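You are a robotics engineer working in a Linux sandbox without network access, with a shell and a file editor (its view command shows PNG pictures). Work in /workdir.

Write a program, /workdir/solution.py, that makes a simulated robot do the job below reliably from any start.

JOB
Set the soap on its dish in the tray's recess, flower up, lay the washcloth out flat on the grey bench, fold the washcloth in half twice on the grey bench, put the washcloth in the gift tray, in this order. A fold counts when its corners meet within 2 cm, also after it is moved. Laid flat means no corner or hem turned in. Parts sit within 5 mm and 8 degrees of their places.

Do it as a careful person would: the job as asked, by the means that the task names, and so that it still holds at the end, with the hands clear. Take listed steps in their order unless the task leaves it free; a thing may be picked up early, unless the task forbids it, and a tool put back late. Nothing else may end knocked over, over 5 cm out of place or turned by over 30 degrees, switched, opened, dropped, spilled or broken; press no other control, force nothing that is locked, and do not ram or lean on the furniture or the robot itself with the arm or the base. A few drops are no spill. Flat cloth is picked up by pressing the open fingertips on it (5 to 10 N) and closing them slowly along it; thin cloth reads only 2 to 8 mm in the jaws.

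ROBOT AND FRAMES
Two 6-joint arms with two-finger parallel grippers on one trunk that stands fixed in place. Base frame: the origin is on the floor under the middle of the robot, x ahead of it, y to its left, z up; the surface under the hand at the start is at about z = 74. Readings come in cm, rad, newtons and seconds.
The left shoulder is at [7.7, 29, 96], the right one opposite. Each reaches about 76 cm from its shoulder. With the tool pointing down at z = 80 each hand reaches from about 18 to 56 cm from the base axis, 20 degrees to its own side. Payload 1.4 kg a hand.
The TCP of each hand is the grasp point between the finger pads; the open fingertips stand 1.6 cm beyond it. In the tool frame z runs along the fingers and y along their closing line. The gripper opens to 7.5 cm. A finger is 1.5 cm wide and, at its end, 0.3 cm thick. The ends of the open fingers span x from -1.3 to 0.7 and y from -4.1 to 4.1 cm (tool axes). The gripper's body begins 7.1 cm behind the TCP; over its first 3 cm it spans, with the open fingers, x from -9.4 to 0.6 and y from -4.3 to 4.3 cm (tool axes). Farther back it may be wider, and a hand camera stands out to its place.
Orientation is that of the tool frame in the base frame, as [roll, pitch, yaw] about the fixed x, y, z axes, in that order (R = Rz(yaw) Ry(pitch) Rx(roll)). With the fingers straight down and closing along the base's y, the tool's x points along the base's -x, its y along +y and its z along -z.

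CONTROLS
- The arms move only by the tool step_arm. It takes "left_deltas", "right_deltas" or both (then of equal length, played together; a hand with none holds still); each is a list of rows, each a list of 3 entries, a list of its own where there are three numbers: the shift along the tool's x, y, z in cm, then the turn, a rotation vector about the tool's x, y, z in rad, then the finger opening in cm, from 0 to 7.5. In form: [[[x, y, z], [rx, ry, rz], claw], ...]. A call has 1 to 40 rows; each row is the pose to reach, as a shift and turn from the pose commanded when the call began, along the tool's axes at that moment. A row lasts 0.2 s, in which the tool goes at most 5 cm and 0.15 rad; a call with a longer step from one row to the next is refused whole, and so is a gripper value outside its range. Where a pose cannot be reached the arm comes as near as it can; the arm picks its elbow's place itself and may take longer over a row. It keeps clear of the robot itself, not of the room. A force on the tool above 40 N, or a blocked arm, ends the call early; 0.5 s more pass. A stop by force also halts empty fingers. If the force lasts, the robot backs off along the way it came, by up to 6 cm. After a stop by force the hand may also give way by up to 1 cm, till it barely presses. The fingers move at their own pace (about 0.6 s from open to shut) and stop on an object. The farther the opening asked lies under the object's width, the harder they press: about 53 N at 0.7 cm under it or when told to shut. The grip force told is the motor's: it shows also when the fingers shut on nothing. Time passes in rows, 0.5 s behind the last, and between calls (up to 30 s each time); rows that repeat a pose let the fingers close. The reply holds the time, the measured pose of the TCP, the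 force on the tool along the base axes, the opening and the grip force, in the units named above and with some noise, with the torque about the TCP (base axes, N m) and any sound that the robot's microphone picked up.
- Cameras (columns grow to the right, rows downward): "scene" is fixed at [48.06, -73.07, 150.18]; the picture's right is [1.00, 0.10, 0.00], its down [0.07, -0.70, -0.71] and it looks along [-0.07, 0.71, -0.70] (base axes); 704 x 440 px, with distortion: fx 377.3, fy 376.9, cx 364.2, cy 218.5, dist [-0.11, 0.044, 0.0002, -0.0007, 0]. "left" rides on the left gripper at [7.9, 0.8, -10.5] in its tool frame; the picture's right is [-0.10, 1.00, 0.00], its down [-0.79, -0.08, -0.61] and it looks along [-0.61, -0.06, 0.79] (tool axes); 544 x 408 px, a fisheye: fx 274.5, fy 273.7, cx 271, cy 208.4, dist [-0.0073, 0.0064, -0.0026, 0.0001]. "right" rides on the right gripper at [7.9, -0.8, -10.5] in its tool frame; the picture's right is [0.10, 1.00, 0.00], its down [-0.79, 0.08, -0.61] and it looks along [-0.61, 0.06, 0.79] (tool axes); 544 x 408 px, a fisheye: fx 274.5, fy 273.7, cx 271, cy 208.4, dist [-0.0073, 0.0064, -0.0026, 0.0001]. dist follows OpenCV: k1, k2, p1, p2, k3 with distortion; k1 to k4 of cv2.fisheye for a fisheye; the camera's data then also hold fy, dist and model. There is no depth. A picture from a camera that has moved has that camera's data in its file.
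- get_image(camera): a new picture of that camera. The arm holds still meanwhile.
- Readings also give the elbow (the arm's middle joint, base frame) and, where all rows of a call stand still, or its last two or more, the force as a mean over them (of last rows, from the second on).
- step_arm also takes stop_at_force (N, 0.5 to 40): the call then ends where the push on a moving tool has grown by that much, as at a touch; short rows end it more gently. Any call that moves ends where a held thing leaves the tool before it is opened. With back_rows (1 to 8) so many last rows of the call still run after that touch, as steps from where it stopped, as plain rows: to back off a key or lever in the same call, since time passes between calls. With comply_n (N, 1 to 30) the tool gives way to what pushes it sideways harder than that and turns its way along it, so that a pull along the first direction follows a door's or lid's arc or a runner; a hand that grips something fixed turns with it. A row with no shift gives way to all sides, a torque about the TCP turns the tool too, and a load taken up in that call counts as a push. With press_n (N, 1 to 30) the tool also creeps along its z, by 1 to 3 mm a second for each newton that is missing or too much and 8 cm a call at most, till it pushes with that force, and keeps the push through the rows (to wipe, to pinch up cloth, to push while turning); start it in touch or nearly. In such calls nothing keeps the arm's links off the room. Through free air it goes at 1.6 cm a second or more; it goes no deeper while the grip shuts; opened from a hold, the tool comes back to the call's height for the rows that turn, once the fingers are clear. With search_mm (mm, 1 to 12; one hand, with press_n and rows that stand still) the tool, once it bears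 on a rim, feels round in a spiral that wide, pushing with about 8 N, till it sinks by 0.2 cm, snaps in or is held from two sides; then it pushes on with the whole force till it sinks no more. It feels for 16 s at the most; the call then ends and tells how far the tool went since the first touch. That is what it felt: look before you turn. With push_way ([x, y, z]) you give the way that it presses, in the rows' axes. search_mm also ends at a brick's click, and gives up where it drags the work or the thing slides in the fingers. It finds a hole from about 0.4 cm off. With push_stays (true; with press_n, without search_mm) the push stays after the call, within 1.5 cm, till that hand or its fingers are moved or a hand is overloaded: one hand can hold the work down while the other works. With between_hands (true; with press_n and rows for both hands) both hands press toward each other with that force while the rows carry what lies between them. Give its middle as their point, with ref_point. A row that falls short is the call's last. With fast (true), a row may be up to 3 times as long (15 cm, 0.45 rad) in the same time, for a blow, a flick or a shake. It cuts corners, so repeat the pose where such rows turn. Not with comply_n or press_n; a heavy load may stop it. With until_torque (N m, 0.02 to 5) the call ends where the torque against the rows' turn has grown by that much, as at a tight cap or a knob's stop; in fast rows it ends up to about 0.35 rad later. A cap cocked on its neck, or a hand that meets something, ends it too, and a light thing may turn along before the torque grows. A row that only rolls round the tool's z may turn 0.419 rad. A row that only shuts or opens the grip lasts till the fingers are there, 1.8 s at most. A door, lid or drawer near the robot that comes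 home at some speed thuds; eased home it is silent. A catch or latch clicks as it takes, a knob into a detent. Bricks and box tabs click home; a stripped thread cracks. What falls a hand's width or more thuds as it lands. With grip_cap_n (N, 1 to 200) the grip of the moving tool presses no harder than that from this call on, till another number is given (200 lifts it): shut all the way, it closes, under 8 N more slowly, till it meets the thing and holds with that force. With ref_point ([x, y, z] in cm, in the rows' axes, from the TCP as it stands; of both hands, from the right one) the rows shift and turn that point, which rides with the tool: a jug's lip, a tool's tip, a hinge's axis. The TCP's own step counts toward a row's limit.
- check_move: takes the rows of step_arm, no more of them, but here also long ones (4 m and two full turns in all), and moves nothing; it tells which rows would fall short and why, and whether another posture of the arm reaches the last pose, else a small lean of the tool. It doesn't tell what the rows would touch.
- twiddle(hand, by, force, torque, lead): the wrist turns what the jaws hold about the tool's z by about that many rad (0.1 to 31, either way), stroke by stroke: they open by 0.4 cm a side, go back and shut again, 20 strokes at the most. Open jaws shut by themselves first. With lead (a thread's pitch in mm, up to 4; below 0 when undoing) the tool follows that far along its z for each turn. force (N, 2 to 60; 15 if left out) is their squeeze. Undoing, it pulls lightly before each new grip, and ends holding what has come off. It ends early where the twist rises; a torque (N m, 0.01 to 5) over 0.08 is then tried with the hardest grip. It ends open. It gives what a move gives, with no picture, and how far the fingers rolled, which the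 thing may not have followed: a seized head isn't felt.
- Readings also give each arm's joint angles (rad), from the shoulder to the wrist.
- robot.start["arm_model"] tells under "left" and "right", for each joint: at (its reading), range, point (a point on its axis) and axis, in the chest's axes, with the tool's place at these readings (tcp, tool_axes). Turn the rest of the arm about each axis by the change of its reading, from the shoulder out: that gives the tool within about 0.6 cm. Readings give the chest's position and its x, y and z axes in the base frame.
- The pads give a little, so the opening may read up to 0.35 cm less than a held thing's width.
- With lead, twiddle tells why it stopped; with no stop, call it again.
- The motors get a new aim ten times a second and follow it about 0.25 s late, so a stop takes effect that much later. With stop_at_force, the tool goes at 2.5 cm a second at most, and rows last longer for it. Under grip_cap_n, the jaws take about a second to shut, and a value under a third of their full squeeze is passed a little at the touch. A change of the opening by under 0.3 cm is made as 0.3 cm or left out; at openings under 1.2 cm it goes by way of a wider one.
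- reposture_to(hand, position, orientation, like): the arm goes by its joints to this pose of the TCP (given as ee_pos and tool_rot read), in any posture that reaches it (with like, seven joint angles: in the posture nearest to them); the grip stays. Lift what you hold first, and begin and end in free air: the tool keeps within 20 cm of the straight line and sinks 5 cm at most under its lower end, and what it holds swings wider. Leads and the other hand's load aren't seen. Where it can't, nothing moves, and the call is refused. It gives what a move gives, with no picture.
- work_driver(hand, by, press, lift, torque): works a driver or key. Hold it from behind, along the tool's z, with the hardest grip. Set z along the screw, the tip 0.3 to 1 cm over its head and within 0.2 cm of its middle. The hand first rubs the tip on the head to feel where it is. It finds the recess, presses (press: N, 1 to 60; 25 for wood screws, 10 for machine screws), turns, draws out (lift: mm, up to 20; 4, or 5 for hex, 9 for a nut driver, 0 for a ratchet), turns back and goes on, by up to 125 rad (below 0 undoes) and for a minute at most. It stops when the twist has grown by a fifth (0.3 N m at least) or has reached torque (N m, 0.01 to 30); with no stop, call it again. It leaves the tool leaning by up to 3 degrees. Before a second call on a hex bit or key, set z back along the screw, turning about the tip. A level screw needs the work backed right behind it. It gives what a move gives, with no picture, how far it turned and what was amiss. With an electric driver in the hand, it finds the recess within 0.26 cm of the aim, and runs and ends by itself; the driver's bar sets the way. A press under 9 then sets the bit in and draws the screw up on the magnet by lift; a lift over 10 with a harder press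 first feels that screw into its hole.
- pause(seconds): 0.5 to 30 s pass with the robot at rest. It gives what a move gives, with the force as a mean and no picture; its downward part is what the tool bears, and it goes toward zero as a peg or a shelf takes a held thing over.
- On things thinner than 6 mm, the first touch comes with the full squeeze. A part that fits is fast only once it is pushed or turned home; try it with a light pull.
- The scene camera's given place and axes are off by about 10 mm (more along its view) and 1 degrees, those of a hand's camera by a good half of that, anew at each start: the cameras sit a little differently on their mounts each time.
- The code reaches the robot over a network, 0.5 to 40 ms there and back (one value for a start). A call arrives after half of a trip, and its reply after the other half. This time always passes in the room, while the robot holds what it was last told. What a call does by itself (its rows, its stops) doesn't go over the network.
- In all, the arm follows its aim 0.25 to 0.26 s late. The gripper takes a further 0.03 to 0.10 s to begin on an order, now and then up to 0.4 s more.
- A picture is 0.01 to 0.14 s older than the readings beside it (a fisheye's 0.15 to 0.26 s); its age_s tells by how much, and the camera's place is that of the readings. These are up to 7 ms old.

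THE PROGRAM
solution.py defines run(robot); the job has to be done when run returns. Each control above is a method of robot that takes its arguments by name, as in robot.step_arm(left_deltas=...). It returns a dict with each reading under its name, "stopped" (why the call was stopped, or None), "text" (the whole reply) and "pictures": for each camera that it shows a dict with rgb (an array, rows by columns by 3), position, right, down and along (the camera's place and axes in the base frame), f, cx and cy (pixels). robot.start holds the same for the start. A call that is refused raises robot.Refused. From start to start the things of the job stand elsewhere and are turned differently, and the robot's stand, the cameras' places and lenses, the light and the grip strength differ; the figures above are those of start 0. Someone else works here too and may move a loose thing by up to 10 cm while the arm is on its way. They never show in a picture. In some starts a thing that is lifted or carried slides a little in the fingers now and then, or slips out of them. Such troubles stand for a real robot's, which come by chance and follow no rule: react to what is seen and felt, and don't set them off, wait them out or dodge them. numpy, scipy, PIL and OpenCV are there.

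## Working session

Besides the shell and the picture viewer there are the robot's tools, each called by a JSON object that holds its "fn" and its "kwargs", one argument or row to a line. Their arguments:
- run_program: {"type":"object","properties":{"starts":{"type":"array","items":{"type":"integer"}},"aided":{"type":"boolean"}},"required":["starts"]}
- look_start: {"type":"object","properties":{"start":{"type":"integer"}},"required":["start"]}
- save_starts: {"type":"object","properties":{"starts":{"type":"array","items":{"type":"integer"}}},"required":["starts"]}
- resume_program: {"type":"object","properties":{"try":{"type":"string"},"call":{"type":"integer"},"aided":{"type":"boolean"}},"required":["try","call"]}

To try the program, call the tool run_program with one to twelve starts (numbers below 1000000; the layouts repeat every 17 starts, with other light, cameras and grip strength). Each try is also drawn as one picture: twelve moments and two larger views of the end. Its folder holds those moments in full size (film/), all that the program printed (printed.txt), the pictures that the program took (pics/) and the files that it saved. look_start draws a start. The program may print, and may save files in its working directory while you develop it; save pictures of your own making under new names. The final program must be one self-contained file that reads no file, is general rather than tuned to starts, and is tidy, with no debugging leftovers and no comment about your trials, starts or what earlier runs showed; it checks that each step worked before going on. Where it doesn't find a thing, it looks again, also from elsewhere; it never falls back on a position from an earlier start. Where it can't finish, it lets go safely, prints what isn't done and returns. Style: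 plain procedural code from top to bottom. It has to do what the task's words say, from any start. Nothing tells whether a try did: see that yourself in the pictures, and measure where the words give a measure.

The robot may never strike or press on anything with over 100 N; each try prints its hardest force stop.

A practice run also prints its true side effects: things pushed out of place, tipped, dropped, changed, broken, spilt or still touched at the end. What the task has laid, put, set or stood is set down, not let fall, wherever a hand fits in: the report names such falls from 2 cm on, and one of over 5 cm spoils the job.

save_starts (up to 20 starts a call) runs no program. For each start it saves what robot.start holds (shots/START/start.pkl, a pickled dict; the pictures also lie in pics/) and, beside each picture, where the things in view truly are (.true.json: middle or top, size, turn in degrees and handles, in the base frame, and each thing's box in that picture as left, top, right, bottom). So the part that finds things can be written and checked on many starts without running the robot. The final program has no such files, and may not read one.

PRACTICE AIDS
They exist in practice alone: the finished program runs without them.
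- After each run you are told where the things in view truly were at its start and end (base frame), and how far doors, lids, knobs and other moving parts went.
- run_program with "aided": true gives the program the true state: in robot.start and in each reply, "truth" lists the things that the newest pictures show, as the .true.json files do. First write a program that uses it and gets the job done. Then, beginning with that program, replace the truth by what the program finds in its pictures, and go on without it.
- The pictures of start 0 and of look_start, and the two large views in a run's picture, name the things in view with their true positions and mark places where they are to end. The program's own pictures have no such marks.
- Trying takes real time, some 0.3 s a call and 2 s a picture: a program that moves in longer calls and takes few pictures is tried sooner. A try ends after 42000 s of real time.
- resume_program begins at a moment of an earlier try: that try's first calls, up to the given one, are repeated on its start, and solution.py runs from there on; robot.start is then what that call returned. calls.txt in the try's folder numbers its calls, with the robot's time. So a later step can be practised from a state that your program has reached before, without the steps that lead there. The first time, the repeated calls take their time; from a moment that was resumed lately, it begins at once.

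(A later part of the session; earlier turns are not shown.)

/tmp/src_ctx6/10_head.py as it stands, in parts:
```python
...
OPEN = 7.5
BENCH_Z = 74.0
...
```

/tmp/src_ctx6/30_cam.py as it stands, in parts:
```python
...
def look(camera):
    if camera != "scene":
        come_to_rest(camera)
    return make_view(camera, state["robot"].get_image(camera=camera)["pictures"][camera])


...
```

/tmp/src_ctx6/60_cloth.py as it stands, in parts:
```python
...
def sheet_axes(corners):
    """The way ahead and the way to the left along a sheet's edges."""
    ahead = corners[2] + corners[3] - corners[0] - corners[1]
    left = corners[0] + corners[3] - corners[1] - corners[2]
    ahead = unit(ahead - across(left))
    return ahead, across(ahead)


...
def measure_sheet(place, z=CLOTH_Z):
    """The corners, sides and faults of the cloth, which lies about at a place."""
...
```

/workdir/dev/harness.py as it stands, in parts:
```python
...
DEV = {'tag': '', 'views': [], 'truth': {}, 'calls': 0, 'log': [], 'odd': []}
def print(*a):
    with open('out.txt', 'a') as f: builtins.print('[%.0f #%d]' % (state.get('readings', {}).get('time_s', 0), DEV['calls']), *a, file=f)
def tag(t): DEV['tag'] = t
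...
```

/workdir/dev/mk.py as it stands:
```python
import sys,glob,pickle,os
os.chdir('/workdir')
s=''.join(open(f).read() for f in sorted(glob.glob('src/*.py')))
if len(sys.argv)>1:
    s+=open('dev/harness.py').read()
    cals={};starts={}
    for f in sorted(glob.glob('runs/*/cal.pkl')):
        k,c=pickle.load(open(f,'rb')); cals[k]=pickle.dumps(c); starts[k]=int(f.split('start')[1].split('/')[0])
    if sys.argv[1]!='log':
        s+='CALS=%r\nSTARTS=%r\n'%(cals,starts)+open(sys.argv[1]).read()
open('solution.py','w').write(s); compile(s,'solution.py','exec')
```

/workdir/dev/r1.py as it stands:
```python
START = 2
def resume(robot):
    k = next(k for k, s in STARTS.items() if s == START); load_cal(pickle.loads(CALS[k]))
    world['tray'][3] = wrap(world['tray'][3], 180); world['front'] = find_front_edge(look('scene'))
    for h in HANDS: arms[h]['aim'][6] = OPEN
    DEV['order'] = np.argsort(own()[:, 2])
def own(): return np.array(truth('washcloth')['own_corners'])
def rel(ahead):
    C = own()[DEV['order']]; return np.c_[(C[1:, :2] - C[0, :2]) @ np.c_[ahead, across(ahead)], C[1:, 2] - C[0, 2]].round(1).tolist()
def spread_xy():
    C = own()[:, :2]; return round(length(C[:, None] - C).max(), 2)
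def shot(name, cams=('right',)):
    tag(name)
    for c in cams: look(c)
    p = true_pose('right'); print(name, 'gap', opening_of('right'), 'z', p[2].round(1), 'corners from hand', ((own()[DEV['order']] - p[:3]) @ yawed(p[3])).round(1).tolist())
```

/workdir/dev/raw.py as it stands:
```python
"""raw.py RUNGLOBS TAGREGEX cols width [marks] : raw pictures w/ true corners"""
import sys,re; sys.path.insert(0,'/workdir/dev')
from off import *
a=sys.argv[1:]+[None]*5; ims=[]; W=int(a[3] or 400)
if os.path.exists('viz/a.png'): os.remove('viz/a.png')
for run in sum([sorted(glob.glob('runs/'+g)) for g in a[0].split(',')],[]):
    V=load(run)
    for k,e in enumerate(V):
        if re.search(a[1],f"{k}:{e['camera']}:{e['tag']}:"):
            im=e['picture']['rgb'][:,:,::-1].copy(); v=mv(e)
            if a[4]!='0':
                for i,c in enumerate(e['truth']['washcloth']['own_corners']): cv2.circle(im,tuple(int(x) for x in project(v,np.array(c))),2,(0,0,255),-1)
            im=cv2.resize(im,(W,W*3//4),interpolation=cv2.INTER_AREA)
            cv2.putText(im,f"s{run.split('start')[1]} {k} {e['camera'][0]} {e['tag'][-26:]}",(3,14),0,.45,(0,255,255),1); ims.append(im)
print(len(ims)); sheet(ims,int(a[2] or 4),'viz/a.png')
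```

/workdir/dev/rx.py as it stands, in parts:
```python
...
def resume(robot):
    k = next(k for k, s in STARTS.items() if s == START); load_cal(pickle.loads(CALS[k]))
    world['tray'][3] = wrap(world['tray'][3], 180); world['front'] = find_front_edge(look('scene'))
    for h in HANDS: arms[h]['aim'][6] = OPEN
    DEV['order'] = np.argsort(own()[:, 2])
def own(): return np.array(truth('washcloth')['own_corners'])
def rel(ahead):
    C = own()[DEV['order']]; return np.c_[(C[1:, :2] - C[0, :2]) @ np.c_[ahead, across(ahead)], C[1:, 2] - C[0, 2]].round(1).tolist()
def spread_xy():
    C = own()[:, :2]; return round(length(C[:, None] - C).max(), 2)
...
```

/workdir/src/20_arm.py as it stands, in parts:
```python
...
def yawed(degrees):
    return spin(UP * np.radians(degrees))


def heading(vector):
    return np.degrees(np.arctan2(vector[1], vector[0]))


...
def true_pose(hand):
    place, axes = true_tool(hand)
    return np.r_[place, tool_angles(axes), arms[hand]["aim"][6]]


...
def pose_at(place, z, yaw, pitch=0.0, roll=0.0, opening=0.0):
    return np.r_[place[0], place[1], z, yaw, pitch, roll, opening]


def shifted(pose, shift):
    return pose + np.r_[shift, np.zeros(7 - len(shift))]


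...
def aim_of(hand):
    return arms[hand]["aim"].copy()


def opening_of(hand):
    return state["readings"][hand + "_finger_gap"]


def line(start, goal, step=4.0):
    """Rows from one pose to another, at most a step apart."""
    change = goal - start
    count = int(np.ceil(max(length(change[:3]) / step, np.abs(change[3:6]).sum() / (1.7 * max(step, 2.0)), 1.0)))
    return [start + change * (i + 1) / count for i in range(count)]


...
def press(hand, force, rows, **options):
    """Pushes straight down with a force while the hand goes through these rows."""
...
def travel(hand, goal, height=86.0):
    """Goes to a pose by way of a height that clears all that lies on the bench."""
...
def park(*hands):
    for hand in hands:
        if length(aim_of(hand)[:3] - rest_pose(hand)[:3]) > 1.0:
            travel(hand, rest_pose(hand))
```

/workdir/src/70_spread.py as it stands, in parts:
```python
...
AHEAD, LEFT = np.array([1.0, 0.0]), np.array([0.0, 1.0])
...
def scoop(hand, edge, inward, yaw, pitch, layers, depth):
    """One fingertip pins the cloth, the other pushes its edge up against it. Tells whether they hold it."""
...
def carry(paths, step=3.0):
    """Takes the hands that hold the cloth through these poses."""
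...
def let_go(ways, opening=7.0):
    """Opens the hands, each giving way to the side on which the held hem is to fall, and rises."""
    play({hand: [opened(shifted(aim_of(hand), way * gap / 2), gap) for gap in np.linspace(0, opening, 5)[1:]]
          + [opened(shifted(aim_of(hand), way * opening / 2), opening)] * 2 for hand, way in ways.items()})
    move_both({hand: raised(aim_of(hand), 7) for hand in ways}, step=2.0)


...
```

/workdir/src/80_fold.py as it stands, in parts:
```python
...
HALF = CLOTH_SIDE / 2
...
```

```bash
cd /workdir; python3 dev/raw.py '022_start0,022_start4,022_start6,022_start8,022_start13,022_start15,022_start16,022_start12' ':over:|check_in_tray:|tray_p2' 6 310
```

```text
23
```

View /workdir/viz/a.png

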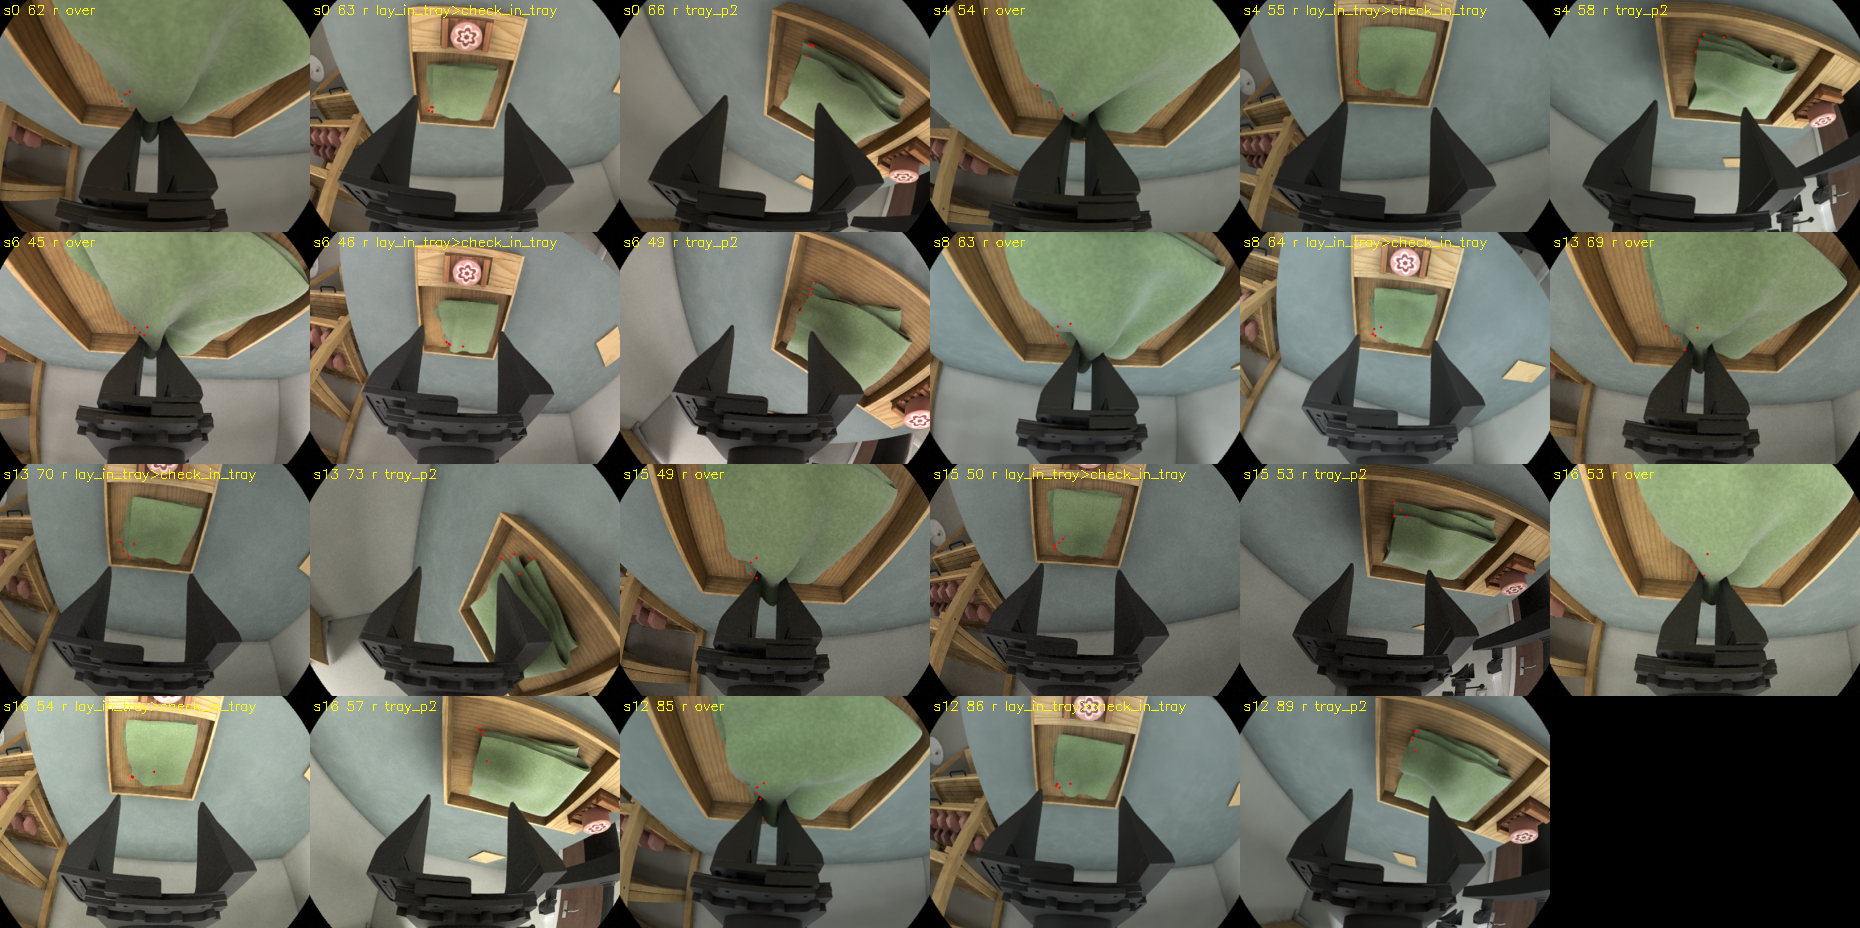

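```bash
cd /workdir
cp dev/r1.py dev/r3.py; cat >> dev/r3.py <<'E'
def shot(name, hand):
    tag(name); look(hand); look('scene')
    p = true_pose(hand); print(name, 'gap', opening_of(hand), 'z', p[2].round(1), 'rel', rel(AHEAD), 'A from hand', ((own()[DEV['order'][0]] - p[:3]) @ yawed(p[3])).round(1).tolist())
def cycle(corners, depth, drag, roll=0.0):
    hand = 'left'; ahead, left = sheet_axes(corners); before = rel(ahead)
    edge = (corners[0] + corners[3]) / 2
    travel(hand, pose_at(edge - 2 * left, 81, heading(ahead), opening=OPEN))
    ok = scoop(hand, edge, -left, heading(ahead), 0.0, 4, depth); shot('closed', hand)
    pose = aim_of(hand); pin = edge - depth * left; hang = HALF + 1 - depth
    carry({hand: [pose_at(pin - 3 * left, 82, *pose[3:5]), pose_at(pin - 8 * left, 74 + hang + 3, *pose[3:5])]}, step=1.6); shot('hang', hand)
    end = pin - (drag + 0) * left
    carry({hand: [pose_at(end - s * left, z, *pose[3:5], r) for s, z, r in ((hang + 6, 74 + hang + 3, 0), (hang + 2, 74 + hang, 0), (4, 79, 0), (0, 76.6, roll))]}, step=1.4); shot('down', hand)
    a = aim_of(hand)
    press(hand, 6, [a] * 10 + (line(a, shifted(a, drag * left), 0.3) if drag else [])); shot('pressed', hand)
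    let_go({hand: left}, 7.0); shot('up', hand)
    print('RESULT', depth, drag, roll, 'before', before, 'after', rel(ahead), spread_xy())
    return measure_sheet(corners.mean(0), BENCH_Z + 1.0)
def exp(robot):
    resume(robot)
    corners = measure_sheet(own()[:, :2].mean(0) + [-7, 7], BENCH_Z + 1.0)[0]
    for args in PLAN:
        park('right')
        corners, sides, _, _ = cycle(corners, *args); print('sides', sides)
E
cp dev/r3.py dev/rx.py; echo "PLAN = [(5.5, 2.0), (5.5, 0.0)]" >> dev/rx.py; python3 dev/mk.py dev/rx.py
```

```text
(no output)
```

{"fn": "resume_program", "kwargs": {
  "try": "017_start2",
  "call": 249,
  "aided": true
}}

```text
start 2: the program ran to its end; ended at 490 s after 72 calls; force stops 0; side effects: none; picture: runs/023_start2/film.png
truly, at the start (base frame, cm): wooden gift tray middle [38.8, -30.9, 75.7], turned -178.0 degrees; soap dish middle [24.8, 25.7, 75.2], turned 171.0 degrees; round soap middle [33.9, 10.5, 75.2], turned 24.0 degrees; washcloth middle [37.7, -4.8, 76.4], its own corners [[40.6, 1.1, 74.3], [31.8, -4.0, 74.3], [34.0, -20.1, 74.3], [43.7, 1.4, 74.3]], 31% lying open; grey bench top [58.5, -3.5, 74.0], turned -90.0 degrees; gift tray top [43.0, -30.7, 74.6], turned -178.0 degrees; dish board middle [37.6, 27.9, 74.4], turned -90.0 degrees
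truly, at the end (base frame, cm): wooden gift tray middle [38.9, -30.7, 75.7], turned -178.0 degrees; soap dish middle [28.7, -30.8, 78.0], turned -178.0 degrees; round soap middle [28.5, -30.9, 79.9], turned 25.0 degrees; washcloth middle [47.0, -0.9, 75.5], its own corners [[55.1, -5.4, 76.3], [54.9, -7.2, 74.8], [54.9, -6.8, 74.3], [53.3, -1.5, 74.3]], 25% lying open; grey bench top [58.5, -3.5, 74.0], turned -90.0 degrees; gift tray top [43.1, -30.6, 74.6], turned -178.0 degrees; dish board middle [37.6, 27.9, 74.4], turned -90.0 degrees
```

```bash
cd /workdir; cat runs/023_start2/out.txt | head -100; ls runs | tail -20; wc -l src/*
```

```text
[408 #6] TRUE cloth [[52.2, -4.7, 76.4], [52.9, -5.6, 75.5], [52.1, -5.6, 74.9], [52.7, -4.7, 74.3]] open 0.28 top 78.2 gaps [1.  1.2 1.5 1.5 1.8 2.2]
[421 #11] . scoop left True 1.15
[422 #14] closed gap 1.15 z 75.9 rel [[-0.6, -1.0, 0.6], [0.3, -0.9, 1.2], [-0.5, -0.1, 2.2]] A from hand [7.3, -9.4, -1.6]
[426 #18] hang gap 1.14 z 86.6 rel [[0.0, -2.5, 0.0], [0.8, -3.9, 0.9], [0.5, -4.8, 3.4]] A from hand [9.2, 1.7, -9.1]
[433 #23] down gap 1.1 z 76.7 rel [[1.8, -5.0, 0.0], [2.4, -4.9, 0.6], [2.4, -3.5, 2.2]] A from hand [6.5, -3.9, -2.4]
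[438 #27] pressed gap 1.12 z 75.4 rel [[1.6, -5.0, 0.0], [2.2, -5.0, 0.6], [2.3, -3.5, 2.2]] A from hand [6.5, -4.7, -1.1]
[442 #32] up gap 6.99 z 81.8 rel [[1.7, -5.2, 0.0], [2.2, -5.2, 0.6], [2.4, -3.7, 2.2]] A from hand [6.3, -7.9, -7.5]
[442 #32] RESULT 5.5 2.0 0.0 before [[-0.6, -0.9, 0.6], [0.2, -0.9, 1.2], [-0.5, -0.0, 2.1]] after [[1.8, -5.2, 0.0], [2.3, -5.1, 0.6], [2.5, -3.6, 2.2]] 5.65
[449 #38] TRUE cloth [[54.5, -4.1, 76.5], [54.3, -5.6, 74.9], [53.8, -5.6, 74.3], [52.1, -0.4, 74.3]] open 0.25 top 78.1 gaps [0.8 2.2 2.8 4.9 5.5 5.7]
[449 #38] sides [16.  15.  15.6 14.1]
[464 #45] . scoop left True 1.14
[465 #48] closed gap 1.14 z 75.7 rel [[1.4, -5.3, 0.0], [2.0, -5.4, 0.6], [2.2, -3.9, 2.2]] A from hand [4.9, -5.3, -1.4]
[469 #52] hang gap 1.1 z 86.6 rel [[1.0, -2.6, 0.9], [1.5, -4.0, 1.8], [1.6, -4.1, 4.7]] A from hand [7.9, 0.2, -10.2]
[475 #57] down gap 1.1 z 76.8 rel [[1.4, -5.1, 0.0], [1.4, -5.6, 0.5], [1.6, -3.8, 1.9]] A from hand [6.1, -4.5, -2.5]
[479 #61] pressed gap 1.1 z 75.2 rel [[1.5, -5.1, 0.0], [1.4, -5.5, 0.5], [1.6, -3.7, 2.3]] A from hand [6.1, -4.8, -0.9]
[484 #66] up gap 7.04 z 81.5 rel [[1.6, -5.3, 0.0], [1.6, -5.7, 0.5], [1.8, -3.9, 2.0]] A from hand [6.0, -8.4, -7.2]
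[484 #66] RESULT 5.5 0.0 0.0 before [[1.1, -5.4, 0.0], [1.6, -5.4, 0.6], [2.0, -3.9, 2.2]] after [[1.0, -5.4, 0.0], [1.0, -5.8, 0.5], [1.4, -4.1, 2.0]] 5.92
[490 #72] TRUE cloth [[55.1, -5.4, 76.3], [54.9, -7.2, 74.8], [54.9, -6.8, 74.3], [53.3, -1.5, 74.3]] open 0.25 top 78.1 gaps [0.6 2.4 2.4 4.7 5.5 5.9]
[490 #72] sides [15.8 15.2 14.9 14.5]
017_start7
017_start8
017_start9
018_start2
019_start2
020_start2
021_start2
022_start0
022_start1
022_start12
022_start13
022_start14
022_start15
022_start16
022_start4
022_start5
022_start6
022_start7
022_start8
023_start2
   54 src/10_head.py
  364 src/20_arm.py
  216 src/30_cam.py
  149 src/40_cal.py
  158 src/45_find.py
  304 src/50_things.py
  140 src/60_cloth.py
  357 src/70_spread.py
  162 src/80_fold.py
 1904 total
```

```bash
cd /workdir; cat dev/r3.py; cat dev/r1.py; cat dev/rr.sh; cat src/80_fold.py
```

```text
START = 2
def resume(robot):
    k = next(k for k, s in STARTS.items() if s == START); load_cal(pickle.loads(CALS[k]))
    world['tray'][3] = wrap(world['tray'][3], 180); world['front'] = find_front_edge(look('scene'))
    for h in HANDS: arms[h]['aim'][6] = OPEN
    DEV['order'] = np.argsort(own()[:, 2])
def own(): return np.array(truth('washcloth')['own_corners'])
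def rel(ahead):
    C = own()[DEV['order']]; return np.c_[(C[1:, :2] - C[0, :2]) @ np.c_[ahead, across(ahead)], C[1:, 2] - C[0, 2]].round(1).tolist()
def spread_xy():
    C = own()[:, :2]; return round(length(C[:, None] - C).max(), 2)
def shot(name, cams=('right',)):
    tag(name)
    for c in cams: look(c)
    p = true_pose('right'); print(name, 'gap', opening_of('right'), 'z', p[2].round(1), 'corners from hand', ((own()[DEV['order']] - p[:3]) @ yawed(p[3])).round(1).tolist())
def shot(name, hand):
    tag(name); look(hand); look('scene')
    p = true_pose(hand); print(name, 'gap', opening_of(hand), 'z', p[2].round(1), 'rel', rel(AHEAD), 'A from hand', ((own()[DEV['order'][0]] - p[:3]) @ yawed(p[3])).round(1).tolist())
def cycle(corners, depth, drag, roll=0.0):
    hand = 'left'; ahead, left = sheet_axes(corners); before = rel(ahead)
    edge = (corners[0] + corners[3]) / 2
    travel(hand, pose_at(edge - 2 * left, 81, heading(ahead), opening=OPEN))
    ok = scoop(hand, edge, -left, heading(ahead), 0.0, 4, depth); shot('closed', hand)
    pose = aim_of(hand); pin = edge - depth * left; hang = HALF + 1 - depth
    carry({hand: [pose_at(pin - 3 * left, 82, *pose[3:5]), pose_at(pin - 8 * left, 74 + hang + 3, *pose[3:5])]}, step=1.6); shot('hang', hand)
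    end = pin - (drag + 0) * left
    carry({hand: [pose_at(end - s * left, z, *pose[3:5], r) for s, z, r in ((hang + 6, 74 + hang + 3, 0), (hang + 2, 74 + hang, 0), (4, 79, 0), (0, 76.6, roll))]}, step=1.4); shot('down', hand)
    a = aim_of(hand)
    press(hand, 6, [a] * 10 + (line(a, shifted(a, drag * left), 0.3) if drag else [])); shot('pressed', hand)
    let_go({hand: left}, 7.0); shot('up', hand)
    print('RESULT', depth, drag, roll, 'before', before, 'after', rel(ahead), spread_xy())
    return measure_sheet(corners.mean(0), BENCH_Z + 1.0)
def exp(robot):
    resume(robot)
    corners = measure_sheet(own()[:, :2].mean(0) + [-7, 7], BENCH_Z + 1.0)[0]
    for args in PLAN:
        park('right')
        corners, sides, _, _ = cycle(corners, *args); print('sides', sides)
START = 2
def resume(robot):
    k = next(k for k, s in STARTS.items() if s == START); load_cal(pickle.loads(CALS[k]))
    world['tray'][3] = wrap(world['tray'][3], 180); world['front'] = find_front_edge(look('scene'))
    for h in HANDS: arms[h]['aim'][6] = OPEN
    DEV['order'] = np.argsort(own()[:, 2])
def own(): return np.array(truth('washcloth')['own_corners'])
def rel(ahead):
    C = own()[DEV['order']]; return np.c_[(C[1:, :2] - C[0, :2]) @ np.c_[ahead, across(ahead)], C[1:, 2] - C[0, 2]].round(1).tolist()
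def spread_xy():
    C = own()[:, :2]; return round(length(C[:, None] - C).max(), 2)
def shot(name, cams=('right',)):
    tag(name)
    for c in cams: look(c)
    p = true_pose('right'); print(name, 'gap', opening_of('right'), 'z', p[2].round(1), 'corners from hand', ((own()[DEV['order']] - p[:3]) @ yawed(p[3])).round(1).tolist())
r=$(ls -d runs/[0-9]* | sort | tail -1); grep -v 'TRUE cloth' $r/out.txt | sed 's/corners from hand//' | cut -c1-200; python3 dev/raw.py $(basename $r) "${1:-closed|hang|pressed|opened|:up:|:end:}" ${2:-7} ${3:-280} 0 >/dev/null

# ---------------------------------------------------------------- folding the cloth and laying it in

# A hem that is let go falls this much beyond its depth; the first fold is laid askew by half of what the
# inner layer gains on the outer in the second.
HEM_FALL, FIRST_SKEW = 0.8, 0.7
END_DEPTH, END_ASIDE, END_FALL = 4.6, 6.5, 0.2
STACK_GRIP, STACK_OPENING = np.array([4.2, -2.0]), 6.5
HALF = CLOTH_SIDE / 2


def sight_corner(hand, ways):
    """The corner that the held hem is to come down on."""
    shape = seen_shape([look(hand)], BENCH_Z + 0.2)
    low = shape["points"][shape["seen"] & (length(shape["points"] - aim_of(hand)[:2]) < 20)]
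    fit = fit_corner(shape, low[np.argmin(low @ (ways[0] + ways[1]))], ways) if len(low) else None
    if fit is None:
        raise Mishap("the corner to fold onto is not seen")
    return fit[0]


def fold_in_half(corners):
    """Folds the near edge onto the far one, with both hands. Gives the corners of the doubled cloth."""
    ahead, left = sheet_axes(corners)
    take_near_corners(corners)
    far = corners[2:, 0].mean() - 5
    back = np.clip(far - max(world["front"] + 19, 49), 0, aim_of("left")[0] - 26)
    lifted = {hand: pose_at(aim_of(hand)[:2] - back * ahead, 83, *aim_of(hand)[3:5]) for hand in HANDS}
    carry({hand: [pose, shifted(pose, np.r_[(far - back - 11 - pose[0]) * ahead, -1])] for hand, pose in lifted.items()}, step=1.5)
    targets = [sight_corner(hand, (-ahead, -SIDE[hand] * left)) for hand in HANDS]
    left = unit(targets[0] - targets[1])
    ahead = -across(left)
    middle = np.mean(targets, 0) - (HEM_DEPTH + HEM_FALL) * ahead - FIRST_SKEW * left
    width = length(aim_of("left")[:2] - aim_of("right")[:2])
    paths = {hand: [pose_at(middle + SIDE[hand] * width / 2 * left - short * ahead, z, heading(ahead) - 90 * SIDE[hand], HEM_PITCH)
                    for short, z in ((2.5, 80), (0.5, 77.5), (0, 75.6))] for hand in HANDS}
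    carry(paths, step=1.2)
    arrive({hand: path[-1] for hand, path in paths.items()})
    let_go({hand: ahead for hand in HANDS})
    world["corner"] = targets[1]
    for hand, target in zip(HANDS, targets):
        pat(hand, target - FIRST_SKEW * left, unit(-ahead - SIDE[hand] * left), BENCH_Z + 1.0)
    corners, sides, strays, blunt = measure_sheet(middle - 3 * ahead, BENCH_Z + 0.5)
    print(f"folded once with sides {sides.round(1)}, straying {strays:.1f} cm, blunt by {blunt:.1f} cm")
    if np.abs(sides - [HALF + 0.5, CLOTH_SIDE + 0.5] * 2).max() > 2.2:
        raise Mishap("the first fold is not true")
    return corners


def fold_again(corners):
    """Folds the left end onto the right one, with the left hand. Gives the corners of the stack."""
    ahead, left = sheet_axes(corners)
    park("right")
    end = corners[2, 1] + 6
    back = max(min(find_lane()[1] - HALF - 1.5, -2) - end, 0)
    last = corners[2] + (6 + back + END_DEPTH - 2) * left - (END_ASIDE - 1) * ahead
    last = pitched("left", pose_at(last, 76, heading(ahead)))
    pitch = 30 if last is None else last[4]
    take_edge("left", corners[3], -left, -ahead, END_ASIDE, heading(ahead), pitch, layers=2, depth=END_DEPTH)
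    pose = pose_at(aim_of("left")[:2] + back * left, 83, *aim_of("left")[3:5])
    carry({"left": [pose]}, step=1.5)
    world["corner"], left, _ = sight_from_outside("right", corners[2] + (back + 1.0) * left, (left, -ahead))
    park("right")
    ahead = -across(left)
    goal = world["corner"] + (END_DEPTH + END_FALL) * left - END_ASIDE * ahead
    stations = ((12, 82.5), (2.5, 80.5), (0.5, 78), (0, 76.3))
    path = [pose_at(goal + short * left, z, heading(ahead), pose[4]) for short, z in stations]
    carry({"left": path}, step=1.2)
    arrive({"left": path[-1]})
    let_go({"left": -left}, OPEN)
    move("left", pose_at([32, 18], 96, 0, opening=OPEN))
    pat("right", world["corner"], unit(left - ahead), BENCH_Z + 2.0)
    corners, sides, strays, blunt = measure_sheet(world["corner"] + HALF / 2 * (left - ahead), BENCH_Z + 1.0)
    print(f"folded twice with sides {sides.round(1)}, straying {strays:.1f} cm, blunt by {blunt:.1f} cm")
    if np.abs(sides - HALF - 0.5).max() > 2.5:
        raise Mishap("the second fold is not true")
    return corners


def lay_in_tray(corners):
    """Pinches all four layers beside their corners, so that these stay together, and lays the stack in."""
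    ahead, left = sheet_axes(corners)
    park(*HANDS)
    end = on_tray(COMPARTMENT + np.r_[STACK_GRIP, 1.5])
    last = pitched("right", pose_at(end, *end[2:]), most=50)
    if last is None:
        raise GiveUp("the tray is out of reach")
    if not pinch("right", corners.mean(0) + STACK_GRIP @ [ahead, left], heading(ahead), STACK_OPENING, last[4], layers=4):
        raise Mishap("the folded washcloth was not taken whole")
    pose = aim_of("right")
    carry({"right": [shifted(pose, np.r_[left - ahead, 5]), pose_at(pose[:2] + 3 * (left - ahead), 90, *pose[3:5])]}, step=1.6)
    check_boxes()
    stations = [on_tray(COMPARTMENT + np.r_[STACK_GRIP, 0] + offset)
                for offset in ((-3.5, 4, 15.5), (-3, 4, 10.5), (-1.5, 2.5, 6.5), (-0.5, 0.5, 2.5))]
    carry({"right": [pose_at(place, place[2], place[3] + pose[3] - heading(ahead), pose[4]) for place in stations]}, step=1.6)
    smooth_out("right", STACK_OPENING)
    world["corner"] = on_tray(COMPARTMENT + [HALF / 2, -HALF / 2, 0])[:2]
    check_in_tray(on_tray(COMPARTMENT))


def check_in_tray(middle):
    """Looks down at the stack, from as near as the hand stays upright, and sees that it lies square inside."""
    poses = [pose_at(placed(middle, [-back, 0, 0]), 96, middle[3], opening=OPEN) for back in np.arange(4.0, 16.0)]
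    travel("right", next((pose for pose in poses if reachable("right", pose, 8.0)), poses[-1]))
    shape = seen_shape([look("right")], middle[2] + 1.2)
    corners = fit_sheet(shape)
    sides, strays, blunt = sheet_faults(shape, corners)
    print(f"laid in with sides {sides.round(1)}, straying {strays:.1f} cm, blunt by {blunt:.1f} cm")
    if np.abs(sides - HALF).max() > 3.0 or beyond_box(corners, middle, np.full(2, COMPARTMENT_SIDE)).max() > 0.8:
        raise Mishap("the folded washcloth does not lie neatly in the tray")


# ---------------------------------------------------------------- the job

CLOTH_ATTEMPTS = 6


def free_hands():
    """Lowers what the hands still hold to the bench, lets go and draws them back."""
    holding = [hand for hand in HANDS if LEAST_OPENING[1] < opening_of(hand) < 2.5]
    for hand in set(HANDS) - set(holding):
        set_opening(hand, OPEN)
        park(hand)
    if holding:
        middle = find_lane()[0]
        width = min(length(aim_of("left")[:2] - aim_of("right")[:2]) - 3, 24) if len(holding) == 2 else 0.0
        for z in (max(aim_of(holding[0])[2], 88), BENCH_Z + 3):
            goals = {hand: pose_at([world["front"] + 16, middle + SIDE[hand] * width / 2], z, *aim_of(hand)[3:5])
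                     for hand in holding}
            for _ in range(3):
                if not move_both(goals, step=2.0):
                    break
                come_to_rest(holding[0])
        play({hand: [opened(aim_of(hand), OPEN)] * 3 for hand in holding})
        park(*holding)


def pack_cloth():
    for _ in range(CLOTH_ATTEMPTS):
        try:
            lay_in_tray(fold_again(fold_in_half(lay_flat())))
            return
        except Mishap as mishap:
            print(f"starting over with the washcloth: {mishap}")
            free_hands()
    raise GiveUp("the washcloth would not come out right")


def run(robot):
    begin(robot)
    to_do = ["dish in the recess", "soap on the dish", "washcloth laid flat, folded twice and in the tray"]
    try:
        calibrate()
        for thing in ("dish", "soap"):
            put_in_tray(thing)
            to_do.pop(0)
        pack_cloth()
        to_do.pop(0)
    except (GiveUp, Mishap, robot.Refused) as trouble:
        print(f"stopped: {trouble}")
    free_hands()
    print("not done: " + "; ".join(to_do) if to_do else "all done")
```

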